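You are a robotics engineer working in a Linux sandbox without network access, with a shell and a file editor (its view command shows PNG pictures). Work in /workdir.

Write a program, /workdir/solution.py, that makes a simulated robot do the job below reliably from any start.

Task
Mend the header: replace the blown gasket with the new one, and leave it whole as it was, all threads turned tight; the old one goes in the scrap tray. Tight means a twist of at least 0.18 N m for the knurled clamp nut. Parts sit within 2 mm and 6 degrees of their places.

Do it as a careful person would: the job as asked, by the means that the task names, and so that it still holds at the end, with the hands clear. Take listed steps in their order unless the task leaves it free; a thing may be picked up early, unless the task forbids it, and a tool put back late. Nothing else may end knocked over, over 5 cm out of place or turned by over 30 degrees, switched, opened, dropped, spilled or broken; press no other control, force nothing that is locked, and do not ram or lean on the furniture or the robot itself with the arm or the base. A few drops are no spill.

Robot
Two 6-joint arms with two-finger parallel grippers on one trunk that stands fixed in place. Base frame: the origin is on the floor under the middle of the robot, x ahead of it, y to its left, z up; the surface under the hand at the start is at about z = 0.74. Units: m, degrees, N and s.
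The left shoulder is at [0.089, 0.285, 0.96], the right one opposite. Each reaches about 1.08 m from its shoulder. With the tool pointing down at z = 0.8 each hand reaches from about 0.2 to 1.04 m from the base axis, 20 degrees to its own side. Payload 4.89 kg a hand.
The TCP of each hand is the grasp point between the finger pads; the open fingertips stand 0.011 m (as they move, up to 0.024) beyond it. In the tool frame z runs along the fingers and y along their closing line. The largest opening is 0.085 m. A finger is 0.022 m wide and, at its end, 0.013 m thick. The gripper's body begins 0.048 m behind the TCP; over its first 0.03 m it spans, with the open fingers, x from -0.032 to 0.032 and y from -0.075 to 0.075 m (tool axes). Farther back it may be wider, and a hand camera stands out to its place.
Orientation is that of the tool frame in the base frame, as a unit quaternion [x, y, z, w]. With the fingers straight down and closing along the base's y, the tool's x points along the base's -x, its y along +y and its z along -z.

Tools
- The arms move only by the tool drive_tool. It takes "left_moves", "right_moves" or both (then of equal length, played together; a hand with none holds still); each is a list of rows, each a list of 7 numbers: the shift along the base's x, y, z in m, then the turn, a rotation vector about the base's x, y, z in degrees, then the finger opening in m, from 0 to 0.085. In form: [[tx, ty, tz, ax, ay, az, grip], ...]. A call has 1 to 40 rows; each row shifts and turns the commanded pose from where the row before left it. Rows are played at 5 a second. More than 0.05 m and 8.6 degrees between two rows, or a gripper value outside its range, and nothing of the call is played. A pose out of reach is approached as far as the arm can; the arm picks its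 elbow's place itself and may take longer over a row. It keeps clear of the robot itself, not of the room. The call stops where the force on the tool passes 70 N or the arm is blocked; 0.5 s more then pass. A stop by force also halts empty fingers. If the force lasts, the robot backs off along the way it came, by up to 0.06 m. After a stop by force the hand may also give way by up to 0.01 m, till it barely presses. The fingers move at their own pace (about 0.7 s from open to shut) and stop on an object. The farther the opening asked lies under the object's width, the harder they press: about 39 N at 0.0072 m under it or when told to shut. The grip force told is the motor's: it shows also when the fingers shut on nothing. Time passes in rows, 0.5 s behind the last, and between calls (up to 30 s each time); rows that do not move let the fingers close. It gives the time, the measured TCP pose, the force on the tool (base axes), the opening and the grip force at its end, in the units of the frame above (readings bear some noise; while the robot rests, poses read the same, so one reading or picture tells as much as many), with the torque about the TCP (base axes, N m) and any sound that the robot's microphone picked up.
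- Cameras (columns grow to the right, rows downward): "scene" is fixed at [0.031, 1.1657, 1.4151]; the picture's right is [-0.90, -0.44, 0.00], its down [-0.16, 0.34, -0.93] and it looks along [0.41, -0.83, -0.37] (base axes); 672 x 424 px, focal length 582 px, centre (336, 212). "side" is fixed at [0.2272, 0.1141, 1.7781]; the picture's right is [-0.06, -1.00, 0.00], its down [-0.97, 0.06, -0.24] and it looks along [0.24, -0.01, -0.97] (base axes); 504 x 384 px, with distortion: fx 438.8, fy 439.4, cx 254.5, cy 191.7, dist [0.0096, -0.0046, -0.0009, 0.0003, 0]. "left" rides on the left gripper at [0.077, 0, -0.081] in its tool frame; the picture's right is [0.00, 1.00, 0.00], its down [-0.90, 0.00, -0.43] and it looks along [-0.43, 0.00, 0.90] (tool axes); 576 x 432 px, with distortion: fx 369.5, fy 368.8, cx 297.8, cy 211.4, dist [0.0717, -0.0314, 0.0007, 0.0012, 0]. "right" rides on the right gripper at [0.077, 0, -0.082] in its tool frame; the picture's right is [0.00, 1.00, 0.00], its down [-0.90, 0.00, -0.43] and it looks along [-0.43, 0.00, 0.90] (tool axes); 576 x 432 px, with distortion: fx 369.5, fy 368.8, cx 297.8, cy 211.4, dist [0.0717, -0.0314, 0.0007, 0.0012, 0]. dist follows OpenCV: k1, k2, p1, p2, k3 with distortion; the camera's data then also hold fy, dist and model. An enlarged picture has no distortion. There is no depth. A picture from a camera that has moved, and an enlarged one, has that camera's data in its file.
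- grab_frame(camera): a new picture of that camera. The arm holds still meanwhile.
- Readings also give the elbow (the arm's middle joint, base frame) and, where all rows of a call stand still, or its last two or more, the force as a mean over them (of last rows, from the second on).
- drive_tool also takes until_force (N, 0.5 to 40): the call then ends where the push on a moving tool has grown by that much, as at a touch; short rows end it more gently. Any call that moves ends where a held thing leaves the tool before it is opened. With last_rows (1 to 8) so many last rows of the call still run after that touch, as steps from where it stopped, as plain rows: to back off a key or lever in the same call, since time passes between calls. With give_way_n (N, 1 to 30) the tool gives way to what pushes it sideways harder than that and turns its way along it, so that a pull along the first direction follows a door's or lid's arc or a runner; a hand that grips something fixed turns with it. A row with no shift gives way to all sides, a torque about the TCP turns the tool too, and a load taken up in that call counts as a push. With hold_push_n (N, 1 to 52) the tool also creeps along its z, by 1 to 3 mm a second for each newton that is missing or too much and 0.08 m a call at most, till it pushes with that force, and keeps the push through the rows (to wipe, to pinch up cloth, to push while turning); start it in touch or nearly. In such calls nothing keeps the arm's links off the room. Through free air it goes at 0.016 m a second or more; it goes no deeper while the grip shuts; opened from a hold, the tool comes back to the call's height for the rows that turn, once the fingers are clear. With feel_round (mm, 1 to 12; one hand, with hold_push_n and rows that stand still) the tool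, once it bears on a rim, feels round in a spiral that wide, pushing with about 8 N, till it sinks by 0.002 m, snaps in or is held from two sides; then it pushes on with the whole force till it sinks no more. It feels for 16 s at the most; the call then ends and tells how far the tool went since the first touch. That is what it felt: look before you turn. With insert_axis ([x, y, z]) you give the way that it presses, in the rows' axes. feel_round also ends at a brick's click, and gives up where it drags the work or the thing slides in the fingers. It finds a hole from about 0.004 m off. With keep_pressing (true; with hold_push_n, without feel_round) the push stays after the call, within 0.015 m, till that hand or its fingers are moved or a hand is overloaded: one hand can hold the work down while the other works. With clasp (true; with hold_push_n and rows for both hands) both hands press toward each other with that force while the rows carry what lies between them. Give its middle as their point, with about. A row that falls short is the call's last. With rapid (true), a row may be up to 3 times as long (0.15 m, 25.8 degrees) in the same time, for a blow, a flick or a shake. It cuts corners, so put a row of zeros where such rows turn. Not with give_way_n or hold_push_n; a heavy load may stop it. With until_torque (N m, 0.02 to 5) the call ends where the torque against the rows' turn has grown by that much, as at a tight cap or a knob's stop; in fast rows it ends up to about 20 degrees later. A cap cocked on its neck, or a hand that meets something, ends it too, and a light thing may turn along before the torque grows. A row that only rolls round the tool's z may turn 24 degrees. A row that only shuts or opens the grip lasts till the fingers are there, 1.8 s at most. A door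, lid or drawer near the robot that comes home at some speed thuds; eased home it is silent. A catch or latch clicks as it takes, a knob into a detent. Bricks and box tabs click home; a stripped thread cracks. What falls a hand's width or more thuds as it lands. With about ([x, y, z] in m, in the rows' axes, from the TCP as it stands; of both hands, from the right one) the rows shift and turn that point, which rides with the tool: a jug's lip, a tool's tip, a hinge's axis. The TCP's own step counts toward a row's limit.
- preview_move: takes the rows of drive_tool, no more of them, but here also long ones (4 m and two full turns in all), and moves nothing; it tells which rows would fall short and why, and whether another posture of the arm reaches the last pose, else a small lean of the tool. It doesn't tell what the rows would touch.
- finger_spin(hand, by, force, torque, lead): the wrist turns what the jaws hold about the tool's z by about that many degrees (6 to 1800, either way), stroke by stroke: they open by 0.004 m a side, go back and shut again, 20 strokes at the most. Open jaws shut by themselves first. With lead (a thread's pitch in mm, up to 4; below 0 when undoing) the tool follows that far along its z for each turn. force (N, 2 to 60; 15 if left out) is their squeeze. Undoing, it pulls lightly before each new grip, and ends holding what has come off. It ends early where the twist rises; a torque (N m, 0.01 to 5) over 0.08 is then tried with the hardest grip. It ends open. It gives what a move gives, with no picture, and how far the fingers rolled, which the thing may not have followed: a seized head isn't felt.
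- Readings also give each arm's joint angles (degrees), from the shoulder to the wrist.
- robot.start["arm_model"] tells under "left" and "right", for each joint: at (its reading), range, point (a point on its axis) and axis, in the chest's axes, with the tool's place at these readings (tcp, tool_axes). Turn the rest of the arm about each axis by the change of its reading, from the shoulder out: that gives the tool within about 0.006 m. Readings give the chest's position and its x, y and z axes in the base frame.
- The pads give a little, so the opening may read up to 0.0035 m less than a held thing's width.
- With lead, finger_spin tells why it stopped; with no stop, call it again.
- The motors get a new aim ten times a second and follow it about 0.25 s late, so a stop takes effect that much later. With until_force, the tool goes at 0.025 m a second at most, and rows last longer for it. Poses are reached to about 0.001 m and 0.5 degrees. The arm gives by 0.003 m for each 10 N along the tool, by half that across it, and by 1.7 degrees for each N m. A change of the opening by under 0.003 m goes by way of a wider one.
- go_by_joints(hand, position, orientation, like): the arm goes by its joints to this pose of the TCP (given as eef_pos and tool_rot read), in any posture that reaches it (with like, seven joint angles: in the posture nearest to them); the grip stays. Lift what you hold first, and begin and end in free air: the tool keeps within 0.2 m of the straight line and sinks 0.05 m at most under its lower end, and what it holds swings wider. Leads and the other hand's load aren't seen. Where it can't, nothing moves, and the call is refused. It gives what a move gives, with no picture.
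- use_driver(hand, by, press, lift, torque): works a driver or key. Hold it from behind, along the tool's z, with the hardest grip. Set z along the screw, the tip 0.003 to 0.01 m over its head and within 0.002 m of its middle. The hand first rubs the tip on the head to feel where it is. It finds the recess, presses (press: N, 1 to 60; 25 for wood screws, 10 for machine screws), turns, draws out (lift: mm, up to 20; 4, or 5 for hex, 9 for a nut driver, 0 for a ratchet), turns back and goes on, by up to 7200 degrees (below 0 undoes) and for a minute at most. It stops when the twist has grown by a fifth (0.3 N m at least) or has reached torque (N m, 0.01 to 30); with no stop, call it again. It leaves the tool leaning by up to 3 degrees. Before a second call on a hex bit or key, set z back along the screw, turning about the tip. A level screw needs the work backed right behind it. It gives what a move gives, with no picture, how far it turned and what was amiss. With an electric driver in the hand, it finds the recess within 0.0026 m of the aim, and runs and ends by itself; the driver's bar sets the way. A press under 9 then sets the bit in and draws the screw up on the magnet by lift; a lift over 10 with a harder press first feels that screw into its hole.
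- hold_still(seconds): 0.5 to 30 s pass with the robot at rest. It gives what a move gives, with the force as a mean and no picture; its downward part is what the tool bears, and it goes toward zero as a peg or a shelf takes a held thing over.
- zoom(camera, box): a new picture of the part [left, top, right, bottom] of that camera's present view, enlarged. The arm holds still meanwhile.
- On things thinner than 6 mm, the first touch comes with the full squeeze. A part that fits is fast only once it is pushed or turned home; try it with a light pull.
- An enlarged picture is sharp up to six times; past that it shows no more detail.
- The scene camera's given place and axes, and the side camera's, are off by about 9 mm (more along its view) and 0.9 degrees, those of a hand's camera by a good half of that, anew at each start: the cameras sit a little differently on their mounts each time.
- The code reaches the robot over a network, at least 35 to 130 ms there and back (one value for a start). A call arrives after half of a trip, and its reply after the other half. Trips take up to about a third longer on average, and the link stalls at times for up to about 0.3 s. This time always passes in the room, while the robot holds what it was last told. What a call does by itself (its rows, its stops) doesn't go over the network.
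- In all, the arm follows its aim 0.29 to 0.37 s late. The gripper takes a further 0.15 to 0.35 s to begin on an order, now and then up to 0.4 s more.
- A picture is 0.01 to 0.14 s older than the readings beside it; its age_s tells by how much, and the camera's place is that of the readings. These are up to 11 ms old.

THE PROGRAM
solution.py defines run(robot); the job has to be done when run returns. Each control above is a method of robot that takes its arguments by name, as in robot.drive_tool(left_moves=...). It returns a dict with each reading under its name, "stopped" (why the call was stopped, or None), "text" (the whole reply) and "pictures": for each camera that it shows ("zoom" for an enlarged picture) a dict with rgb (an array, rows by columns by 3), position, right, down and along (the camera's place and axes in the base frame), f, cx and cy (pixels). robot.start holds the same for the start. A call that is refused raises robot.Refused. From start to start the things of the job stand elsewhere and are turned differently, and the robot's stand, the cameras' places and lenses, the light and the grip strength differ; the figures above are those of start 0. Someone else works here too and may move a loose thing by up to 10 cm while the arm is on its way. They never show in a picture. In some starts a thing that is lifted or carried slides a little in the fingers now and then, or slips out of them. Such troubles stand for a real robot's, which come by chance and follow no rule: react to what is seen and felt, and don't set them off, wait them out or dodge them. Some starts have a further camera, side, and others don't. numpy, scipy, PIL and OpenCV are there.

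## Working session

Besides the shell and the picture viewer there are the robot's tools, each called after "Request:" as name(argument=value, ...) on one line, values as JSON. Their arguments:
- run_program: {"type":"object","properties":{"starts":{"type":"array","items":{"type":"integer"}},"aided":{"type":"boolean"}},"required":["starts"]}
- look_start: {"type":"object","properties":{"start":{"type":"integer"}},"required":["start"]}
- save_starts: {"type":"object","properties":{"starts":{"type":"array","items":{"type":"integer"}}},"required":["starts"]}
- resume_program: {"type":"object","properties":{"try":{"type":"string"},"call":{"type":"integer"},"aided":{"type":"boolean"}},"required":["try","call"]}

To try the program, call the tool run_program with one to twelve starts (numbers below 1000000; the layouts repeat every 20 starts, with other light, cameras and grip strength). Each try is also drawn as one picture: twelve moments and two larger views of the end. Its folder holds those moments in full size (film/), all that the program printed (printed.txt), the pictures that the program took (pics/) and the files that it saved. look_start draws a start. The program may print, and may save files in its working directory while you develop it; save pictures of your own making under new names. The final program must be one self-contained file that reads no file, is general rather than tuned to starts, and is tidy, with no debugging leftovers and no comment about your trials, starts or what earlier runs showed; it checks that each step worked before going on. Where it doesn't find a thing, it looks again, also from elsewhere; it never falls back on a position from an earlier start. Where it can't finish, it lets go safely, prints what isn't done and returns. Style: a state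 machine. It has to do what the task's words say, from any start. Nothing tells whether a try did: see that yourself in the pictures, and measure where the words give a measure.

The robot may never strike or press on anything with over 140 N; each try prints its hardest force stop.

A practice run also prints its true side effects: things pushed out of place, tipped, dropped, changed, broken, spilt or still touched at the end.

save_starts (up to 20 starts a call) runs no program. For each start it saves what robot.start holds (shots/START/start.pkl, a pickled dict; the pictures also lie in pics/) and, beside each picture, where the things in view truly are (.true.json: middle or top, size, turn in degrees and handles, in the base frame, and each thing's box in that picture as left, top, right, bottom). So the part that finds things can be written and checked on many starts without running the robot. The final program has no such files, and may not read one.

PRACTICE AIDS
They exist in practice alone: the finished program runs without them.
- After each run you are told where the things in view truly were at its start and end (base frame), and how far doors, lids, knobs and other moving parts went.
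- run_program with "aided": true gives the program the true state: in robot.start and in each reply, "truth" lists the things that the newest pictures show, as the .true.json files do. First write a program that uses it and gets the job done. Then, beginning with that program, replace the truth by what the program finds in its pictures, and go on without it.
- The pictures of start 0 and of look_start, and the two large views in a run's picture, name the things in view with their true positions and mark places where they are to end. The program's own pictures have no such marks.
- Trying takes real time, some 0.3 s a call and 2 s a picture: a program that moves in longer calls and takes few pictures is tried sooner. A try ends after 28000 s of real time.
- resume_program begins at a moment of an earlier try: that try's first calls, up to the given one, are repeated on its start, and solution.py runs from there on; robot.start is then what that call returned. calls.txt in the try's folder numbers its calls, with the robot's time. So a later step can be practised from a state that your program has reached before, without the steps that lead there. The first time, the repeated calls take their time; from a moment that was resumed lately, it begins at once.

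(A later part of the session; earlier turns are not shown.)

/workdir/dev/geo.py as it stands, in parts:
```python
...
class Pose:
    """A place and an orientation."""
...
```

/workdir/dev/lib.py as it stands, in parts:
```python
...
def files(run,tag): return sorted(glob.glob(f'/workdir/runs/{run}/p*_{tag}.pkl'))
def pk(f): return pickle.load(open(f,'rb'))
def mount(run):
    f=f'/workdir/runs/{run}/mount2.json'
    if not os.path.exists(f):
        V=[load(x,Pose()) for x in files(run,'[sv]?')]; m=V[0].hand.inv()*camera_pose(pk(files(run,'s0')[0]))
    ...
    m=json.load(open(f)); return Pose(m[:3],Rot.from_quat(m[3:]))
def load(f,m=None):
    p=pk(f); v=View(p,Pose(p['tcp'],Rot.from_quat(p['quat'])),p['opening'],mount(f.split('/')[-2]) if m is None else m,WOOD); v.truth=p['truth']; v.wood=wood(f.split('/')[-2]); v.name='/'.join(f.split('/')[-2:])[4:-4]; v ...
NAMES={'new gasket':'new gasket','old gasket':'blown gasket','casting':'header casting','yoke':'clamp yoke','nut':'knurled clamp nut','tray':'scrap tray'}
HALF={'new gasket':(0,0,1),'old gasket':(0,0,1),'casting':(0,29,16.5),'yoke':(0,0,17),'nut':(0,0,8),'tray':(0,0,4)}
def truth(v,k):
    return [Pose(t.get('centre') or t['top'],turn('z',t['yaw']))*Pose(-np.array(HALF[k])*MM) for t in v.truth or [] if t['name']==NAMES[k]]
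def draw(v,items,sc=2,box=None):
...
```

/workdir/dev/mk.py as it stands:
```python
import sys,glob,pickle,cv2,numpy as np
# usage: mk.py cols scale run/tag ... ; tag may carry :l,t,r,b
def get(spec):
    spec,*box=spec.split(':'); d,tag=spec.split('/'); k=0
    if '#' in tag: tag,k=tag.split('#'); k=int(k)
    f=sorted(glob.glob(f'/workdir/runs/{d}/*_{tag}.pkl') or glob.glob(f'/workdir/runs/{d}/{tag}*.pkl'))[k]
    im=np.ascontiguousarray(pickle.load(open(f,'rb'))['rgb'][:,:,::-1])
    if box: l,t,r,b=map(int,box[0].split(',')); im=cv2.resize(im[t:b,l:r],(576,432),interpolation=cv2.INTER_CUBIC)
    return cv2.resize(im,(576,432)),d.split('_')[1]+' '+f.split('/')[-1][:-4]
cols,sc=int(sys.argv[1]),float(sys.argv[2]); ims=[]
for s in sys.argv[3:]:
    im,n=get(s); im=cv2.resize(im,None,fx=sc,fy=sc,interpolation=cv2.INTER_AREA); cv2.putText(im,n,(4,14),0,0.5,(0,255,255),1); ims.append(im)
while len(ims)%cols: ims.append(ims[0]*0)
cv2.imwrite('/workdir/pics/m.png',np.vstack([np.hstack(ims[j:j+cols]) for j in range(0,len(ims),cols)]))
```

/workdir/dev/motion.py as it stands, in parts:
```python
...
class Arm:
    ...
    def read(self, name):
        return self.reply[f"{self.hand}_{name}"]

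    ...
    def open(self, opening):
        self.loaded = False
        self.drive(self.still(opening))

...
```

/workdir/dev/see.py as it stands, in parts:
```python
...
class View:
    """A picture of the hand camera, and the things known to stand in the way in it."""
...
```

Request:
run_program(starts=[15,16,17,18,19,20,21,22,23,24,25,32], aided=true)

```text
start 15: the program ran to its end; ended at 770 s after 372 calls; force stops 0; side effects: none; picture: runs/022_start15/film.png
truly, at the start (base frame, m): new gasket middle [0.432, -0.13, 0.759], turned -113.0 degrees; header casting middle [0.456, 0.075, 0.788], turned -90.0 degrees; clamp yoke middle [0.427, 0.075, 0.798], turned -90.0 degrees; knurled clamp nut middle [0.427, 0.11, 0.823], turned -90.0 degrees; knurled clamp nut middle [0.427, 0.04, 0.823], turned -90.0 degrees; blown gasket middle [0.427, 0.075, 0.771], turned -90.0 degrees; scrap tray top [0.291, -0.052, 0.744], turned -107.0 degrees; wet header leaflet middle [0.631, 0.005, 0.873], turned -90.0 degrees; gasket rest middle [0.432, -0.13, 0.749], turned -113.0 degrees; whistle leaflet middle [0.631, -0.435, 0.873], turned -90.0 degrees; whistle lever middle [0.333, -0.309, 0.764], turned -90.0 degrees; scrap tray middle [0.291, -0.052, 0.751], turned -107.0 degrees; valve spring middle [0.263, -0.26, 0.759], turned -90.0 degrees; steel ball middle [0.263, -0.31, 0.761], turned -90.0 degrees; acorn nut middle [0.339, -0.413, 0.763], turned -90.0 degrees
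truly, at the end (base frame, m): new gasket middle [0.427, 0.076, 0.771], turned -90.0 degrees; header casting middle [0.456, 0.076, 0.788], turned -90.0 degrees; clamp yoke middle [0.428, 0.075, 0.798], turned -90.0 degrees; knurled clamp nut middle [0.427, 0.11, 0.823], turned 55.0 degrees; knurled clamp nut middle [0.427, 0.04, 0.823], turned 24.0 degrees; blown gasket middle [0.293, -0.052, 0.745], turned -107.0 degrees; scrap tray top [0.291, -0.052, 0.744], turned -107.0 degrees; scrap tray middle [0.291, -0.052, 0.751], turned -107.0 degrees; wet header leaflet middle [0.631, 0.005, 0.873], turned -90.0 degrees; gasket rest middle [0.432, -0.13, 0.749], turned -113.0 degrees; whistle leaflet middle [0.631, -0.435, 0.873], turned -90.0 degrees; whistle bell middle [0.333, -0.535, 0.773], turned -90.0 degrees; spacer sleeve middle [0.333, -0.47, 0.771], turned -90.0 degrees; acorn nut middle [0.339, -0.413, 0.763], turned -90.0 degrees; valve bonnet middle [0.263, -0.485, 0.768], turned -90.0 degrees; whistle parts board middle [0.299, -0.435, 0.753], turned -90.0 degrees
The header is mended.
t 770 {'find': 21, 'grasp': 8, 'lay_down': 5, 'put_on': 5, 'unscrew': 2, 'screw_down': 3, 'search': 0, 'recover': 0}

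start 16: the program ran to its end; ended at 759 s after 383 calls; force stops 0; side effects: none; picture: runs/022_start16/film.png
truly, at the start (base frame, m): new gasket middle [0.578, -0.118, 0.759], turned -100.0 degrees; header casting middle [0.556, 0.025, 0.788], turned -90.0 degrees; clamp yoke middle [0.527, 0.025, 0.798], turned -90.0 degrees; knurled clamp nut middle [0.527, 0.06, 0.823], turned -90.0 degrees; knurled clamp nut middle [0.527, -0.01, 0.823], turned -90.0 degrees; blown gasket middle [0.527, 0.025, 0.771], turned -90.0 degrees; scrap tray top [0.41, -0.117, 0.744], turned -113.0 degrees; wet header leaflet middle [0.731, -0.045, 0.873], turned -90.0 degrees; gasket rest middle [0.578, -0.118, 0.749], turned -100.0 degrees; whistle leaflet middle [0.731, -0.485, 0.873], turned -90.0 degrees; whistle lever middle [0.433, -0.359, 0.764], turned -90.0 degrees; scrap tray middle [0.41, -0.117, 0.751], turned -113.0 degrees; valve spring middle [0.363, -0.31, 0.759], turned -90.0 degrees; steel ball middle [0.363, -0.36, 0.761], turned -90.0 degrees; acorn nut middle [0.439, -0.463, 0.763], turned -90.0 degrees; valve plunger middle [0.363, -0.415, 0.763], turned -90.0 degrees
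truly, at the end (base frame, m): new gasket middle [0.527, 0.026, 0.771], turned -90.0 degrees; header casting middle [0.556, 0.025, 0.788], turned -90.0 degrees; clamp yoke middle [0.528, 0.025, 0.798], turned -90.0 degrees; knurled clamp nut middle [0.527, 0.06, 0.823], turned 28.0 degrees; knurled clamp nut middle [0.527, -0.01, 0.823], turned -65.0 degrees; blown gasket middle [0.412, -0.117, 0.745], turned -113.0 degrees; scrap tray top [0.41, -0.117, 0.744], turned -113.0 degrees; scrap tray middle [0.41, -0.117, 0.751], turned -113.0 degrees; gasket rest middle [0.578, -0.118, 0.749], turned -100.0 degrees; wet header leaflet middle [0.731, -0.045, 0.873], turned -90.0 degrees; spacer sleeve middle [0.433, -0.52, 0.771], turned -90.0 degrees; whistle bell middle [0.433, -0.585, 0.773], turned -90.0 degrees; acorn nut middle [0.439, -0.463, 0.763], turned -90.0 degrees; valve bonnet middle [0.363, -0.535, 0.768], turned -90.0 degrees; valve plunger middle [0.363, -0.415, 0.763], turned -90.0 degrees; pivot pin middle [0.36, -0.47, 0.761], turned -90.0 degrees
The header is mended.
t 759 {'find': 24, 'grasp': 10, 'lay_down': 5, 'put_on': 5, 'unscrew': 2, 'screw_down': 3, 'search': 1, 'recover': 0}

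start 17: the program ran to its end; ended at 732 s after 366 calls; force stops 0; side effects: none; picture: runs/022_start17/film.png
truly, at the start (base frame, m): new gasket middle [0.514, -0.087, 0.759], turned -80.0 degrees; header casting middle [0.556, 0.125, 0.788], turned -90.0 degrees; clamp yoke middle [0.527, 0.125, 0.798], turned -90.0 degrees; knurled clamp nut middle [0.527, 0.16, 0.823], turned -90.0 degrees; knurled clamp nut middle [0.527, 0.09, 0.823], turned -90.0 degrees; blown gasket middle [0.527, 0.125, 0.771], turned -90.0 degrees; scrap tray top [0.389, -0.048, 0.744], turned -103.0 degrees; gasket rest middle [0.514, -0.087, 0.749], turned -80.0 degrees; whistle lever middle [0.433, -0.259, 0.764], turned -90.0 degrees; wet header leaflet middle [0.729, 0.054, 0.873], turned -91.0 degrees; scrap tray middle [0.389, -0.048, 0.751], turned -103.0 degrees; valve spring middle [0.363, -0.21, 0.759], turned -90.0 degrees; steel ball middle [0.363, -0.26, 0.761], turned -90.0 degrees; valve plunger middle [0.363, -0.315, 0.763], turned -90.0 degrees; whistle leaflet middle [0.731, -0.385, 0.873], turned -90.0 degrees; acorn nut middle [0.439, -0.363, 0.763], turned -90.0 degrees
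truly, at the end (base frame, m): new gasket middle [0.526, 0.124, 0.771], turned -90.0 degrees; header casting middle [0.556, 0.124, 0.788], turned -90.0 degrees; clamp yoke middle [0.527, 0.124, 0.798], turned -90.0 degrees; knurled clamp nut middle [0.527, 0.16, 0.823], turned 28.0 degrees; knurled clamp nut middle [0.527, 0.09, 0.823], turned -19.0 degrees; blown gasket middle [0.39, -0.048, 0.745], turned -101.0 degrees; scrap tray top [0.389, -0.048, 0.744], turned -103.0 degrees; wet header leaflet middle [0.729, 0.054, 0.873], turned -91.0 degrees; scrap tray middle [0.389, -0.048, 0.751], turned -103.0 degrees; gasket rest middle [0.514, -0.087, 0.749], turned -80.0 degrees; whistle bell middle [0.433, -0.485, 0.773], turned -90.0 degrees; spacer sleeve middle [0.433, -0.42, 0.771], turned -90.0 degrees; valve bonnet middle [0.363, -0.435, 0.768], turned -90.0 degrees; copper washer middle [0.363, -0.5, 0.759], turned -90.0 degrees; acorn nut middle [0.439, -0.363, 0.763], turned -90.0 degrees; pivot pin middle [0.36, -0.37, 0.761], turned -90.0 degrees
The header is mended.
t 732 {'find': 21, 'grasp': 8, 'lay_down': 5, 'put_on': 5, 'unscrew': 2, 'screw_down': 3, 'search': 0, 'recover': 0}

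start 18: the program ran to its end; ended at 462 s after 230 calls; force stops 0; side effects: none; picture: runs/022_start18/film.png
truly, at the start (base frame, m): new gasket middle [0.44, 0.024, 0.759], turned -101.0 degrees; header casting middle [0.456, 0.175, 0.788], turned -90.0 degrees; clamp yoke middle [0.427, 0.175, 0.798], turned -90.0 degrees; knurled clamp nut middle [0.427, 0.21, 0.823], turned -90.0 degrees; knurled clamp nut middle [0.427, 0.14, 0.823], turned -90.0 degrees; blown gasket middle [0.427, 0.175, 0.771], turned -90.0 degrees; scrap tray top [0.316, 0.001, 0.744], turned -83.0 degrees; wet header leaflet middle [0.625, 0.103, 0.873], turned -92.0 degrees; gasket rest middle [0.44, 0.024, 0.749], turned -101.0 degrees; scrap tray middle [0.316, 0.001, 0.751], turned -83.0 degrees; whistle lever middle [0.333, -0.209, 0.764], turned -90.0 degrees
truly, at the end (base frame, m): new gasket middle [0.428, 0.176, 0.771], turned -90.0 degrees; header casting middle [0.243, 0.193, 0.784], turned -98.0 degrees; clamp yoke middle [0.337, 0.255, 0.757], turned -90.0 degrees; knurled clamp nut middle [0.437, -0.095, 0.748], turned 21.0 degrees; knurled clamp nut middle [0.427, -0.055, 0.748], turned 24.0 degrees; blown gasket middle [0.317, 0.006, 0.745], turned -83.0 degrees; scrap tray top [0.316, 0.001, 0.744], turned -83.0 degrees; scrap tray middle [0.316, 0.001, 0.751], turned -83.0 degrees; gasket rest middle [0.44, 0.024, 0.749], turned -101.0 degrees; valve spring middle [0.263, -0.16, 0.759], turned -90.0 degrees; steel ball middle [0.263, -0.21, 0.761], turned -90.0 degrees; whistle lever middle [0.333, -0.209, 0.764], turned -90.0 degrees; whistle bell middle [0.333, -0.435, 0.773], turned -90.0 degrees; valve plunger middle [0.263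, -0.265, 0.763], turned -90.0 degrees; whistle leaflet middle [0.631, -0.335, 0.873], turned -90.0 degrees; spacer sleeve middle [0.333, -0.37, 0.771], turned -90.0 degrees
Stopped: the casting is nowhere to be seen. Not done: casting to the header, yoke to the header, first nut to the header, second nut to the header, first nut to the header.
t 462 {'find': 13, 'grasp': 5, 'lay_down': 5, 'put_on': 1, 'unscrew': 2, 'screw_down': 0, 'search': 0, 'recover': 1}

start 19: the program ran to its end; ended at 761 s after 372 calls; force stops 0; side effects: none; picture: runs/022_start19/film.png
truly, at the start (base frame, m): new gasket middle [0.511, -0.124, 0.759], turned -70.0 degrees; header casting middle [0.506, 0.075, 0.788], turned -90.0 degrees; clamp yoke middle [0.477, 0.075, 0.798], turned -90.0 degrees; knurled clamp nut middle [0.477, 0.11, 0.823], turned -90.0 degrees; knurled clamp nut middle [0.477, 0.04, 0.823], turned -90.0 degrees; blown gasket middle [0.477, 0.075, 0.771], turned -90.0 degrees; scrap tray top [0.359, -0.05, 0.744], turned -63.0 degrees; whistle leaflet middle [0.681, -0.435, 0.873], turned -90.0 degrees; wet header leaflet middle [0.681, 0.005, 0.873], turned -90.0 degrees; gasket rest middle [0.511, -0.124, 0.749], turned -70.0 degrees; whistle lever middle [0.383, -0.309, 0.764], turned -90.0 degrees; acorn nut middle [0.389, -0.413, 0.763], turned -90.0 degrees
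truly, at the end (base frame, m): new gasket middle [0.476, 0.075, 0.771], turned -90.0 degrees; header casting middle [0.505, 0.076, 0.788], turned -90.0 degrees; clamp yoke middle [0.477, 0.075, 0.798], turned -90.0 degrees; knurled clamp nut middle [0.477, 0.11, 0.823], turned 46.0 degrees; knurled clamp nut middle [0.477, 0.04, 0.823], turned 23.0 degrees; blown gasket middle [0.359, -0.05, 0.745], turned -63.0 degrees; scrap tray top [0.359, -0.05, 0.744], turned -63.0 degrees; scrap tray middle [0.359, -0.05, 0.751], turned -63.0 degrees; wet header leaflet middle [0.681, 0.005, 0.873], turned -90.0 degrees; gasket rest middle [0.511, -0.124, 0.749], turned -70.0 degrees; whistle bell middle [0.383, -0.535, 0.773], turned -90.0 degrees; spacer sleeve middle [0.383, -0.47, 0.771], turned -90.0 degrees; acorn nut middle [0.389, -0.413, 0.763], turned -90.0 degrees; valve bonnet middle [0.313, -0.485, 0.768], turned -90.0 degrees; whistle leaflet middle [0.681, -0.435, 0.873], turned -90.0 degrees; whistle parts board middle [0.349, -0.435, 0.753], turned -90.0 degrees
The header is mended.
t 760 {'find': 21, 'grasp': 8, 'lay_down': 5, 'put_on': 5, 'unscrew': 2, 'screw_down': 3, 'search': 0, 'recover': 0}

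start 20: the program ran to its end; ended at 800 s after 418 calls; force stops 0; side effects: none; picture: runs/022_start20/film.png
truly, at the start (base frame, m): new gasket middle [0.512, -0.073, 0.759], turned -107.0 degrees; header casting middle [0.556, 0.125, 0.788], turned -90.0 degrees; clamp yoke middle [0.527, 0.125, 0.798], turned -90.0 degrees; knurled clamp nut middle [0.527, 0.16, 0.823], turned -90.0 degrees; knurled clamp nut middle [0.527, 0.09, 0.823], turned -90.0 degrees; blown gasket middle [0.527, 0.125, 0.771], turned -90.0 degrees; scrap tray top [0.395, -0.066, 0.744], turned -93.0 degrees; gasket rest middle [0.512, -0.073, 0.749], turned -107.0 degrees; whistle lever middle [0.433, -0.259, 0.764], turned -90.0 degrees; wet header leaflet middle [0.731, 0.055, 0.873], turned -90.0 degrees; scrap tray middle [0.395, -0.066, 0.751], turned -93.0 degrees; valve spring middle [0.363, -0.21, 0.759], turned -90.0 degrees; whistle leaflet middle [0.731, -0.385, 0.873], turned -90.0 degrees; valve plunger middle [0.363, -0.315, 0.763], turned -90.0 degrees; acorn nut middle [0.439, -0.363, 0.763], turned -90.0 degrees; spacer sleeve middle [0.433, -0.42, 0.771], turned -90.0 degrees
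truly, at the end (base frame, m): new gasket middle [0.527, 0.125, 0.771], turned -90.0 degrees; header casting middle [0.555, 0.126, 0.788], turned -90.0 degrees; clamp yoke middle [0.527, 0.125, 0.798], turned -90.0 degrees; knurled clamp nut middle [0.527, 0.16, 0.823], turned 3.0 degrees; knurled clamp nut middle [0.527, 0.09, 0.823], turned 13.0 degrees; blown gasket middle [0.395, -0.064, 0.745], turned -92.0 degrees; scrap tray top [0.395, -0.066, 0.744], turned -93.0 degrees; wet header leaflet middle [0.731, 0.055, 0.873], turned -90.0 degrees; gasket rest middle [0.512, -0.073, 0.749], turned -107.0 degrees; scrap tray middle [0.395, -0.066, 0.751], turned -93.0 degrees; whistle bell middle [0.433, -0.485, 0.773], turned -90.0 degrees; spacer sleeve middle [0.433, -0.42, 0.771], turned -90.0 degrees; valve bonnet middle [0.363, -0.435, 0.768], turned -90.0 degrees; copper washer middle [0.363, -0.5, 0.759], turned -90.0 degrees; acorn nut middle [0.439, -0.363, 0.763], turned -90.0 degrees; pivot pin middle [0.361, -0.37, 0.761], turned -90.0 degrees
The header is mended.
t 800 {'find': 26, 'grasp': 12, 'lay_down': 5, 'put_on': 5, 'unscrew': 2, 'screw_down': 3, 'search': 1, 'recover': 0}

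start 21: the program ran to its end; ended at 704 s after 344 calls; force stops 0; side effects: none; picture: runs/022_start21/film.png
truly, at the start (base frame, m): new gasket middle [0.471, -0.12, 0.759], turned -86.0 degrees; header casting middle [0.456, 0.075, 0.788], turned -90.0 degrees; clamp yoke middle [0.427, 0.075, 0.798], turned -90.0 degrees; knurled clamp nut middle [0.427, 0.11, 0.823], turned -90.0 degrees; knurled clamp nut middle [0.427, 0.04, 0.823], turned -90.0 degrees; blown gasket middle [0.427, 0.075, 0.771], turned -90.0 degrees; scrap tray top [0.302, -0.021, 0.744], turned -76.0 degrees; wet header leaflet middle [0.626, 0.003, 0.873], turned -92.0 degrees; gasket rest middle [0.471, -0.12, 0.749], turned -86.0 degrees; whistle leaflet middle [0.631, -0.435, 0.873], turned -90.0 degrees; whistle lever middle [0.333, -0.309, 0.764], turned -90.0 degrees; scrap tray middle [0.302, -0.021, 0.751], turned -76.0 degrees; valve spring middle [0.263, -0.26, 0.759], turned -90.0 degrees; steel ball middle [0.263, -0.31, 0.761], turned -90.0 degrees; acorn nut middle [0.339, -0.413, 0.763], turned -90.0 degrees
truly, at the end (base frame, m): new gasket middle [0.428, 0.076, 0.771], turned -90.0 degrees; header casting middle [0.455, 0.075, 0.788], turned -90.0 degrees; clamp yoke middle [0.427, 0.075, 0.798], turned -90.0 degrees; knurled clamp nut middle [0.427, 0.11, 0.823], turned 54.0 degrees; knurled clamp nut middle [0.427, 0.04, 0.823], turned 53.0 degrees; blown gasket middle [0.303, -0.019, 0.745], turned -76.0 degrees; scrap tray top [0.302, -0.021, 0.744], turned -76.0 degrees; scrap tray middle [0.302, -0.021, 0.751], turned -76.0 degrees; wet header leaflet middle [0.626, 0.003, 0.873], turned -92.0 degrees; gasket rest middle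 [0.472, -0.119, 0.749], turned -85.0 degrees; whistle leaflet middle [0.631, -0.435, 0.873], turned -90.0 degrees; whistle bell middle [0.333, -0.535, 0.773], turned -90.0 degrees; spacer sleeve middle [0.333, -0.47, 0.771], turned -90.0 degrees; acorn nut middle [0.339, -0.413, 0.763], turned -90.0 degrees; valve bonnet middle [0.263, -0.485, 0.768], turned -90.0 degrees; whistle parts board middle [0.299, -0.435, 0.753], turned -90.0 degrees
The header is mended.
t 704 {'find': 22, 'grasp': 8, 'lay_down': 5, 'put_on': 5, 'unscrew': 2, 'screw_down': 3, 'search': 1, 'recover': 0}

start 22: the program ran to its end; ended at 711 s after 357 calls; force stops 0; side effects: none; picture: runs/022_start22/film.png
truly, at the start (base frame, m): new gasket middle [0.579, -0.095, 0.759], turned -90.0 degrees; header casting middle [0.556, 0.125, 0.788], turned -90.0 degrees; clamp yoke middle [0.527, 0.125, 0.798], turned -90.0 degrees; knurled clamp nut middle [0.527, 0.16, 0.823], turned -90.0 degrees; knurled clamp nut middle [0.527, 0.09, 0.823], turned -90.0 degrees; blown gasket middle [0.527, 0.125, 0.771], turned -90.0 degrees; scrap tray top [0.427, -0.031, 0.744], turned -95.0 degrees; whistle leaflet middle [0.731, -0.385, 0.873], turned -90.0 degrees; gasket rest middle [0.579, -0.095, 0.749], turned -90.0 degrees; wet header leaflet middle [0.731, 0.055, 0.873], turned -90.0 degrees; whistle lever middle [0.433, -0.259, 0.764], turned -90.0 degrees; acorn nut middle [0.439, -0.363, 0.763], turned -90.0 degrees; spacer sleeve middle [0.433, -0.42, 0.771], turned -90.0 degrees; steel ball middle [0.363, -0.26, 0.761], turned -90.0 degrees; valve spring middle [0.363, -0.21, 0.759], turned -90.0 degrees; valve plunger middle [0.363, -0.315, 0.763], turned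 -90.0 degrees
truly, at the end (base frame, m): new gasket middle [0.526, 0.126, 0.771], turned -90.0 degrees; header casting middle [0.556, 0.124, 0.788], turned -90.0 degrees; clamp yoke middle [0.527, 0.125, 0.798], turned -90.0 degrees; knurled clamp nut middle [0.527, 0.16, 0.823], turned 20.0 degrees; knurled clamp nut middle [0.527, 0.09, 0.823], turned -61.0 degrees; blown gasket middle [0.429, -0.028, 0.745], turned -94.0 degrees; scrap tray top [0.427, -0.031, 0.744], turned -95.0 degrees; scrap tray middle [0.427, -0.031, 0.751], turned -95.0 degrees; wet header leaflet middle [0.731, 0.055, 0.873], turned -90.0 degrees; whistle bell middle [0.433, -0.485, 0.773], turned -90.0 degrees; gasket rest middle [0.579, -0.095, 0.749], turned -90.0 degrees; spacer sleeve middle [0.433, -0.42, 0.771], turned -90.0 degrees; valve bonnet middle [0.363, -0.435, 0.768], turned -90.0 degrees; copper washer middle [0.363, -0.5, 0.759], turned -90.0 degrees; acorn nut middle [0.439, -0.363, 0.763], turned -90.0 degrees; pivot pin middle [0.36, -0.37, 0.761], turned -90.0 degrees
The header is mended.
t 711 {'find': 21, 'grasp': 8, 'lay_down': 5, 'put_on': 5, 'unscrew': 2, 'screw_down': 3, 'search': 0, 'recover': 0}

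start 23: the program ran to its end; ended at 752 s after 357 calls; force stops 0; side effects: none; picture: runs/022_start23/film.png
truly, at the start (base frame, m): new gasket middle [0.44, 0.017, 0.759], turned -84.0 degrees; header casting middle [0.556, 0.125, 0.788], turned -90.0 degrees; clamp yoke middle [0.527, 0.125, 0.798], turned -90.0 degrees; knurled clamp nut middle [0.527, 0.16, 0.823], turned -90.0 degrees; knurled clamp nut middle [0.527, 0.09, 0.823], turned -90.0 degrees; blown gasket middle [0.527, 0.125, 0.771], turned -90.0 degrees; scrap tray top [0.39, 0.188, 0.744], turned -94.0 degrees; wet header leaflet middle [0.727, 0.052, 0.873], turned -91.0 degrees; whistle lever middle [0.433, -0.259, 0.764], turned -90.0 degrees; gasket rest middle [0.44, 0.017, 0.749], turned -84.0 degrees; valve spring middle [0.363, -0.21, 0.759], turned -90.0 degrees; steel ball middle [0.363, -0.26, 0.761], turned -90.0 degrees; whistle leaflet middle [0.731, -0.385, 0.873], turned -90.0 degrees; valve plunger middle [0.363, -0.315, 0.763], turned -90.0 degrees; acorn nut middle [0.439, -0.363, 0.763], turned -90.0 degrees; spacer sleeve middle [0.433, -0.42, 0.771], turned -90.0 degrees
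truly, at the end (base frame, m): new gasket middle [0.526, 0.125, 0.771], turned -90.0 degrees; header casting middle [0.556, 0.125, 0.788], turned -90.0 degrees; clamp yoke middle [0.526, 0.125, 0.798], turned -90.0 degrees; knurled clamp nut middle [0.527, 0.16, 0.823], turned 60.0 degrees; knurled clamp nut middle [0.527, 0.09, 0.823], turned 27.0 degrees; blown gasket middle [0.391, 0.189, 0.745], turned -94.0 degrees; scrap tray top [0.39, 0.188, 0.744], turned -94.0 degrees; scrap tray middle [0.39, 0.188, 0.751], turned -94.0 degrees; gasket rest middle [0.44, 0.017, 0.749], turned -84.0 degrees; wet header leaflet middle [0.727, 0.052, 0.873], turned -91.0 degrees; whistle bell middle [0.433, -0.485, 0.773], turned -90.0 degrees; spacer sleeve middle [0.433, -0.42, 0.771], turned -90.0 degrees; valve bonnet middle [0.363, -0.435, 0.768], turned -90.0 degrees; copper washer middle [0.363, -0.5, 0.759], turned -90.0 degrees; acorn nut middle [0.439, -0.363, 0.763], turned -90.0 degrees; pivot pin middle [0.361, -0.37, 0.761], turned -90.0 degrees
The header is mended.
t 752 {'find': 21, 'grasp': 8, 'lay_down': 5, 'put_on': 5, 'unscrew': 2, 'screw_down': 3, 'search': 0, 'recover': 0}

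start 24: the program ran to its end; ended at 756 s after 378 calls; force stops 0; side effects: none; picture: runs/022_start24/film.png
truly, at the start (base frame, m): new gasket middle [0.633, -0.143, 0.759], turned -93.0 degrees; header casting middle [0.656, 0.075, 0.788], turned -90.0 degrees; clamp yoke middle [0.627, 0.075, 0.798], turned -90.0 degrees; knurled clamp nut middle [0.627, 0.11, 0.823], turned -90.0 degrees; knurled clamp nut middle [0.627, 0.04, 0.823], turned -90.0 degrees; blown gasket middle [0.627, 0.075, 0.771], turned -90.0 degrees; scrap tray top [0.502, -0.038, 0.744], turned 85.0 degrees; valve spring middle [0.463, -0.26, 0.759], turned -90.0 degrees; whistle lever middle [0.533, -0.309, 0.764], turned -90.0 degrees; steel ball middle [0.463, -0.31, 0.761], turned -90.0 degrees; valve plunger middle [0.463, -0.365, 0.763], turned -90.0 degrees; gasket rest middle [0.633, -0.143, 0.749], turned -93.0 degrees; acorn nut middle [0.539, -0.413, 0.763], turned -90.0 degrees; scrap tray middle [0.502, -0.038, 0.751], turned 85.0 degrees; pivot pin middle [0.46, -0.42, 0.761], turned -90.0 degrees; whistle parts board middle [0.499, -0.435, 0.753], turned -90.0 degrees
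truly, at the end (base frame, m): new gasket middle [0.626, 0.075, 0.771], turned -90.0 degrees; header casting middle [0.656, 0.074, 0.788], turned -90.0 degrees; clamp yoke middle [0.627, 0.076, 0.798], turned -90.0 degrees; knurled clamp nut middle [0.627, 0.11, 0.823], turned 53.0 degrees; knurled clamp nut middle [0.627, 0.04, 0.823], turned -95.0 degrees; blown gasket middle [0.503, -0.036, 0.745], turned -94.0 degrees; scrap tray top [0.502, -0.038, 0.744], turned 85.0 degrees; scrap tray middle [0.502, -0.038, 0.751], turned 85.0 degrees; wet header leaflet middle [0.837, 0.009, 0.873], turned -90.0 degrees; gasket rest middle [0.633, -0.143, 0.749], turned -93.0 degrees; whistle bell middle [0.533, -0.535, 0.773], turned -90.0 degrees; valve bonnet middle [0.463, -0.485, 0.768], turned -90.0 degrees; spacer sleeve middle [0.533, -0.47, 0.771], turned -90.0 degrees; copper washer middle [0.463, -0.55, 0.759], turned -90.0 degrees; pivot pin middle [0.46, -0.42, 0.761], turned -90.0 degrees; valve plunger middle [0.463, -0.365, 0.763], turned -90.0 degrees
The header is mended.
t 756 {'find': 21, 'grasp': 8, 'lay_down': 5, 'put_on': 5, 'unscrew': 2, 'screw_down': 3, 'search': 0, 'recover': 0}

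start 25: the program ran to its end; ended at 742 s after 362 calls; force stops 0; side effects: none; picture: runs/022_start25/film.png
truly, at the start (base frame, m): new gasket middle [0.6, -0.084, 0.759], turned -107.0 degrees; header casting middle [0.656, 0.075, 0.788], turned -90.0 degrees; clamp yoke middle [0.627, 0.075, 0.798], turned -90.0 degrees; knurled clamp nut middle [0.627, 0.11, 0.823], turned -90.0 degrees; knurled clamp nut middle [0.627, 0.04, 0.823], turned -90.0 degrees; blown gasket middle [0.627, 0.075, 0.771], turned -90.0 degrees; scrap tray top [0.464, -0.028, 0.744], turned -86.0 degrees; whistle lever middle [0.533, -0.309, 0.764], turned -90.0 degrees; gasket rest middle [0.6, -0.084, 0.749], turned -107.0 degrees; acorn nut middle [0.539, -0.413, 0.763], turned -90.0 degrees; valve plunger middle [0.463, -0.365, 0.763], turned -90.0 degrees; whistle leaflet middle [0.831, -0.435, 0.873], turned -90.0 degrees; spacer sleeve middle [0.533, -0.47, 0.771], turned -90.0 degrees; wet header leaflet middle [0.822, 0.002, 0.873], turned -91.0 degrees; whistle parts board middle [0.499, -0.435, 0.753], turned -90.0 degrees; pivot pin middle [0.46, -0.42, 0.761], turned -90.0 degrees
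truly, at the end (base frame, m): new gasket middle [0.627, 0.076, 0.771], turned -90.0 degrees; header casting middle [0.656, 0.075, 0.788], turned -90.0 degrees; clamp yoke middle [0.627, 0.074, 0.798], turned -90.0 degrees; knurled clamp nut middle [0.627, 0.11, 0.823], turned 56.0 degrees; knurled clamp nut middle [0.627, 0.04, 0.823], turned -65.0 degrees; blown gasket middle [0.465, -0.026, 0.745], turned -85.0 degrees; scrap tray top [0.464, -0.027, 0.744], turned -86.0 degrees; scrap tray middle [0.464, -0.027, 0.751], turned -86.0 degrees; gasket rest middle [0.6, -0.084, 0.749], turned -107.0 degrees; wet header leaflet middle [0.822, 0.002, 0.873], turned -91.0 degrees; whistle bell middle [0.533, -0.535, 0.773], turned -90.0 degrees; valve bonnet middle [0.463, -0.485, 0.768], turned -90.0 degrees; spacer sleeve middle [0.533, -0.47, 0.771], turned -90.0 degrees; copper washer middle [0.463, -0.55, 0.759], turned -90.0 degrees; pivot pin middle [0.46, -0.42, 0.761], turned -90.0 degrees; valve plunger middle [0.463, -0.365, 0.763], turned -90.0 degrees
The header is mended.
t 742 {'find': 21, 'grasp': 8, 'lay_down': 5, 'put_on': 5, 'unscrew': 2, 'screw_down': 3, 'search': 0, 'recover': 0}

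start 32: the program ran to its end; ended at 822 s after 400 calls; force stops 0; side effects: none; picture: runs/022_start32/film.png
truly, at the start (base frame, m): new gasket middle [0.9, -0.069, 0.759], turned -74.0 degrees; header casting middle [0.906, 0.125, 0.788], turned -90.0 degrees; clamp yoke middle [0.877, 0.125, 0.798], turned -90.0 degrees; knurled clamp nut middle [0.877, 0.16, 0.823], turned -90.0 degrees; knurled clamp nut middle [0.877, 0.09, 0.823], turned -90.0 degrees; blown gasket middle [0.877, 0.125, 0.771], turned -90.0 degrees; scrap tray top [0.735, 0.013, 0.744], turned -109.0 degrees; valve spring middle [0.713, -0.21, 0.759], turned -90.0 degrees; steel ball middle [0.713, -0.26, 0.761], turned -90.0 degrees; valve plunger middle [0.713, -0.315, 0.763], turned -90.0 degrees; pivot pin middle [0.71, -0.37, 0.761], turned -90.0 degrees; whistle lever middle [0.783, -0.259, 0.764], turned -90.0 degrees; valve bonnet middle [0.713, -0.435, 0.768], turned -90.0 degrees; whistle parts board middle [0.749, -0.385, 0.753], turned -90.0 degrees; acorn nut middle [0.789, -0.363, 0.763], turned -90.0 degrees; scrap tray middle [0.735, 0.013, 0.751], turned -109.0 degrees
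truly, at the end (base frame, m): new gasket middle [0.877, 0.124, 0.771], turned -90.0 degrees; header casting middle [0.905, 0.126, 0.788], turned -90.0 degrees; clamp yoke middle [0.876, 0.125, 0.798], turned 90.0 degrees; knurled clamp nut middle [0.877, 0.16, 0.823], turned 61.0 degrees; knurled clamp nut middle [0.877, 0.09, 0.823], turned 37.0 degrees; blown gasket middle [0.738, 0.017, 0.745], turned -109.0 degrees; scrap tray top [0.735, 0.013, 0.744], turned -109.0 degrees; scrap tray middle [0.735, 0.013, 0.751], turned -109.0 degrees; wet header leaflet middle [1.081, 0.055, 0.873], turned -90.0 degrees; gasket rest middle [0.9, -0.069, 0.749], turned -74.0 degrees; valve spring middle [0.713, -0.21, 0.759], turned -90.0 degrees; valve bonnet middle [0.713, -0.435, 0.768], turned -90.0 degrees; copper washer middle [0.713, -0.5, 0.759], turned -90.0 degrees; whistle lever middle [0.783, -0.259, 0.764], turned -90.0 degrees; pivot pin middle [0.71, -0.37, 0.761], turned -90.0 degrees
The header is mended.
t 821 {'find': 24, 'grasp': 10, 'lay_down': 5, 'put_on': 5, 'unscrew': 3, 'screw_down': 3, 'search': 3, 'recover': 3}
```

```bash
cd /workdir/runs/022_start18; grep -v "    fit" trace.txt | tail -32
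```

```text
369 #177   pic p040_find_newgasket
369 #177 GRASP new gasket the header at [439.5  23.7 757.9] yaw 79.4 tilt 0.2 err [-0.5 -0.3 -0.1] 0.4 tilt 0
376 #182   pic p041_grasp_newgasket
379 #185 LIFT new gasket the header at [439.9  22.7 757.6] yaw 79.3 tilt 0.2 err [-0.1 -1.3 -0.4] 0.3 tilt 0
382 #188   pic p042_lift_newgasket
382 #188   hold True [ 0.   0.2 17.4] at [439.3  22.7 870.5] yaw 79.3 tilt 0.9 err [-0.7 -1.3 -1.5] 0.3 tilt 0
382 #188 PUT_ON new gasket the header at [439.3  22.7 870.5] yaw 79.3 tilt 0.9 err [-0.7 -1.3 -1.5] 0.3 tilt 0
385 #190   pic p043_puton_newgasket
385 #190   hold True [ 0.   0.2 17.2] at [426.5 175.1 872.9] yaw 89.8 tilt 0.1 err [-0.5 -0.9 -1.1] -0.2 tilt 1
390 #195   pic p044_puton_newgasket
390 #195   hold True [ 0.   0.3 17.1] at [427.  174.6 833.4] yaw 89.7 tilt 0.4 err [ 0.  -1.4 -0.6] -0.3 tilt 1
392 #197   pic p045_puton_newgasket
392 #197   hold True [ 0.   0.2 17.1] at [427.1 174.7 822.6] yaw 89.7 tilt 0.5 err [ 0.1 -1.3 -1.4] -0.3 tilt 1
395 #198   stop [0.4274, 0.1747, 0.8107] [-0.3, -0.9, 0.2] [0.0, 0.01, -0.02] the force on the tool changed by as much as was asked; the c
398 #199   stop [0.4269, 0.175, 0.7886] [0.0, -0.1, 0.5] [0.0, -0.02, 0.0] the force on the tool changed by as much as was asked; the c
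399 #200   stop [0.4274, 0.1751, 0.7861] [-0.4, -0.9, -0.1] [-0.02, 0.0, 0.02] the force on the tool changed by as much as was asked; the c
403 #202 FIND new gasket the header at [426.7 175.1 768.6] yaw -89.9 tilt 0.0 err [-1.3 -0.9 -1.4] 0.1 tilt 0
405 #204   pic p046_find_newgasket
405 #204 FIND casting the header at [291.6 175.4 737.5] yaw -90.4 tilt 0.5 err [-0.4  0.4 -2. ] -0.4 tilt 0
407 #206   pic p047_find_casting
407 #206 GRASP casting the header at [291.6 176.  737.1] yaw -90.3 tilt 0.9 err [-0.4  1.  -2.4] -0.3 tilt 0
413 #210   pic p048_grasp_casting
414 #211 LIFT casting the header at [291.6 175.9 737.6] yaw -89.9 tilt 0.9 err [ 0.6 -0.6 -1.9] 1.1 tilt 0
418 #213   stop [0.2902, 0.1761, 0.8886] [-0.2, -0.1, 0.5] [0.03, 0.01, -0.01] the held thing left the tool; the commanded pose is now the 
418 #213 RECOVER casting the header at [291.6 175.9 737.6] yaw -89.9 tilt 0.9 err [ 77.4 -21.2 -29.9] 8.1 tilt 105
421 #216   pic p049_recover_casting
427 #218   pic p050_recover_casting
433 #220   pic p051_recover_casting
438 #222   pic p052_recover_casting
444 #224   pic p053_recover_casting
450 #226   pic p054_recover_casting
456 #228   pic p055_recover_casting
```

View /workdir/runs/022_start18/film.png

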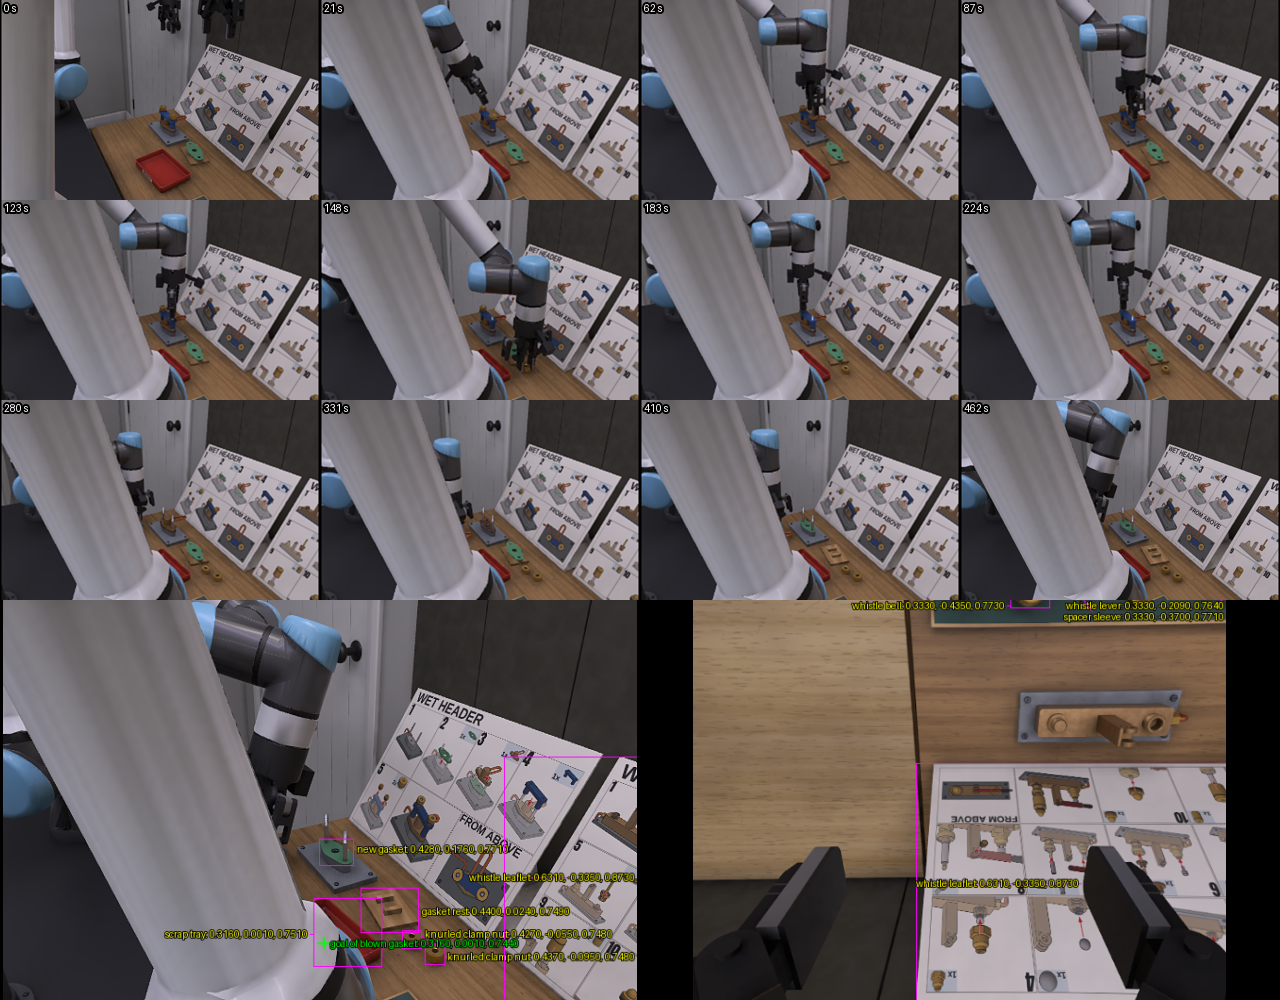

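```bash
cd /workdir/dev; python3 - <<'E'
import re
s=open('mk.py').read()
s=s.replace("im=np.ascontiguousarray(pickle.load(open(f,'rb'))['rgb'][:,:,::-1])","im=pickle.load(open(f,'rb'))['rgb']\n    if im.ndim<3: im=cv2.imdecode(im,1)\n    im=np.ascontiguousarray(im[:,:,::-1])")
open('mk.py','w').write(s)
s=open('lib.py').read()
s=s.replace("def pk(f): return pickle.load(open(f,'rb'))","def pk(f):\n    p=pickle.load(open(f,'rb'))\n    if p['rgb'].ndim<3: p['rgb']=cv2.imdecode(p['rgb'],1)\n    return p")
s=s.replace("def load(f,m=None):\n    p=pk(f);","def load(f,m=None):\n    p=pk(f)\n    if 'mount' in p:\n        q=pk(sorted(glob.glob(os.path.dirname(f)+'/p*.pkl'))[-1]) if int(os.path.basename(f)[1:4])<14 else p\n        v=View(p,Pose(p['tcp'],Rot.from_quat(p['quat'])),p['opening'],Pose(q['mount'][:3],Rot.from_quat(q['mount'][3:])),q['wood']); v.truth=p['truth']; v.name='/'.join(f.split('/')[-2:])[4:-4]; v.opening=p['opening']; return v\n    pass;")
open('lib.py','w').write(s)
E
python3 mk.py 3 0.8 022_start18/p047 022_start18/p048 022_start18/p049 022_start18/p050 022_start18/p052 022_start18/p053
cd ../runs; for s in 16 20 21 32; do echo == $s; grep -n -B3 -A3 -E "search|RECOVER|SOUND" 022_start$s/trace.txt | grep -v "  fit" | cut -c1-170 | head -40; done
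```

```text
== 16
192-471 #249 FIND first nut the header at [ 507.  -129.8  740.5] yaw 150.1 tilt 0.3 err [  0.  -49.8   0.5] 0.1 tilt 0
193-475 #252   pic p062_find_firstnut
195:475 #252   search first nut at [506.2 -80.1 741.3] yaw -0.0 tilt 0.0 err [-0.8 -0.1  1.3] -0.0 tilt 0
196-475 #252 FIND first nut the header at [506.2 -80.1 741.3] yaw -0.0 tilt 0.0 err [-0.8 -0.1  1.3] -0.0 tilt 0
197-478 #254   pic p063_find_firstnut
== 20
246-637 #345   pic p077_find_secondnut
248:637 #345   search second nut at [525.5  19.2 741.6] yaw -0.0 tilt 0.0 err [-0.5  0.2  1.6] -0.0 tilt 0
249-637 #345 FIND second nut the header at [525.5  19.2 741.6] yaw -0.0 tilt 0.0 err [-0.5  0.2  1.6] -0.0 tilt 0
250-642 #347   pic p078_find_secondnut
== 21
113-345 #161   pic p037_find_newgasket
116:345 #161   search new gasket at [ 472.2 -119.5  759.2] yaw 95.2 tilt 0.1 err [0.2 0.5 1.2] 0.2 tilt 0
117-345 #161 FIND new gasket the header at [ 472.2 -119.5  759.2] yaw 95.2 tilt 0.1 err [0.2 0.5 1.2] 0.2 tilt 0
118-348 #163   pic p038_find_newgasket
== 32
23-123 #45   stop [0.8771, 0.0899, 0.8517] [-0.2, 0.1, -1.1] [0.0, -0.05, -0.02] the force on the tool changed by as much as was asked; the c
24-136 #50 LIFT first nut the bench at [877.1  89.9 828.2] yaw -90.0 tilt 0.0 err [ 0.1 -1.1  2.2] -0.0 tilt 0
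25-139 #51   stop [0.8773, 0.0908, 0.8901] [0.2, 0.2, -0.4] [0.01, 0.0, 0.0] the held thing left the tool; the commanded pose is now the 
26:139 #51 RECOVER first nut the bench at [877.1  89.9 828.2] yaw -90.0 tilt 0.0 err [ 0.1 -0.1  6.2] -0.0 tilt 0
27-142 #54   pic p013_recover_firstnut
30:142 #54   search first nut at [877.1  90.  823.2] yaw -90.0 tilt 0.6 err [0.1 0.  1.2] -0.0 tilt 0
31-142 #54 FIND first nut the bench at [877.1  90.  823.2] yaw -90.0 tilt 0.6 err [0.1 0.  1.2] -0.0 tilt 0
32-147 #56   pic p014_find_firstnut
--
70-296 #121 LIFT yoke the bench at [876.5 125.3 781.5] yaw -90.0 tilt 0.9 err [-0.5  0.3  0.5] 0.0 tilt 0
71-298 #122   stop [0.8772, 0.1243, 0.8651] [1.3, 0.0, -0.1] [0.04, 0.02, 0.01] the held thing left the tool; the commanded pose is now the 
72:298 #122 RECOVER yoke the bench at [876.5 125.3 781.5] yaw -90.0 tilt 0.9 err [0.5 0.3 0.5] 0.0 tilt 0
73-301 #125   pic p024_recover_yoke
75:301 #125   search yoke at [877.  124.8 781.6] yaw -90.1 tilt 0.6 err [ 1.  -0.2  0.6] -0.1 tilt 0
76-301 #125 FIND yoke the bench at [877.  124.8 781.6] yaw -90.1 tilt 0.6 err [ 1.  -0.2  0.6] -0.1 tilt 0
77-303 #127   pic p025_find_yoke
--
100-346 #154 LIFT casting the bench at [876.8 125.  772.7] yaw -90.0 tilt 0.6 err [0.8 0.  1.2] -0.0 tilt 0
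101-349 #157   pic p032_lift_casting
102-349 #157   shed_gasket  
103:351 #158 RECOVER casting the bench at [876.8 125.  772.7] yaw -90.0 tilt 0.6 err [-0.2  0.   1.2] -0.0 tilt 0
104-354 #161   pic p033_recover_casting
106:354 #161   search casting at [876.9 125.  773. ] yaw -90.3 tilt 1.3 err [-0.1  0.   1.5] -0.3 tilt 0
107-354 #161 FIND casting the bench at [876.9 125.  773. ] yaw -90.3 tilt 1.3 err [-0.1  0.   1.5] -0.3 tilt 0
108-356 #163   pic p034_find_casting
```

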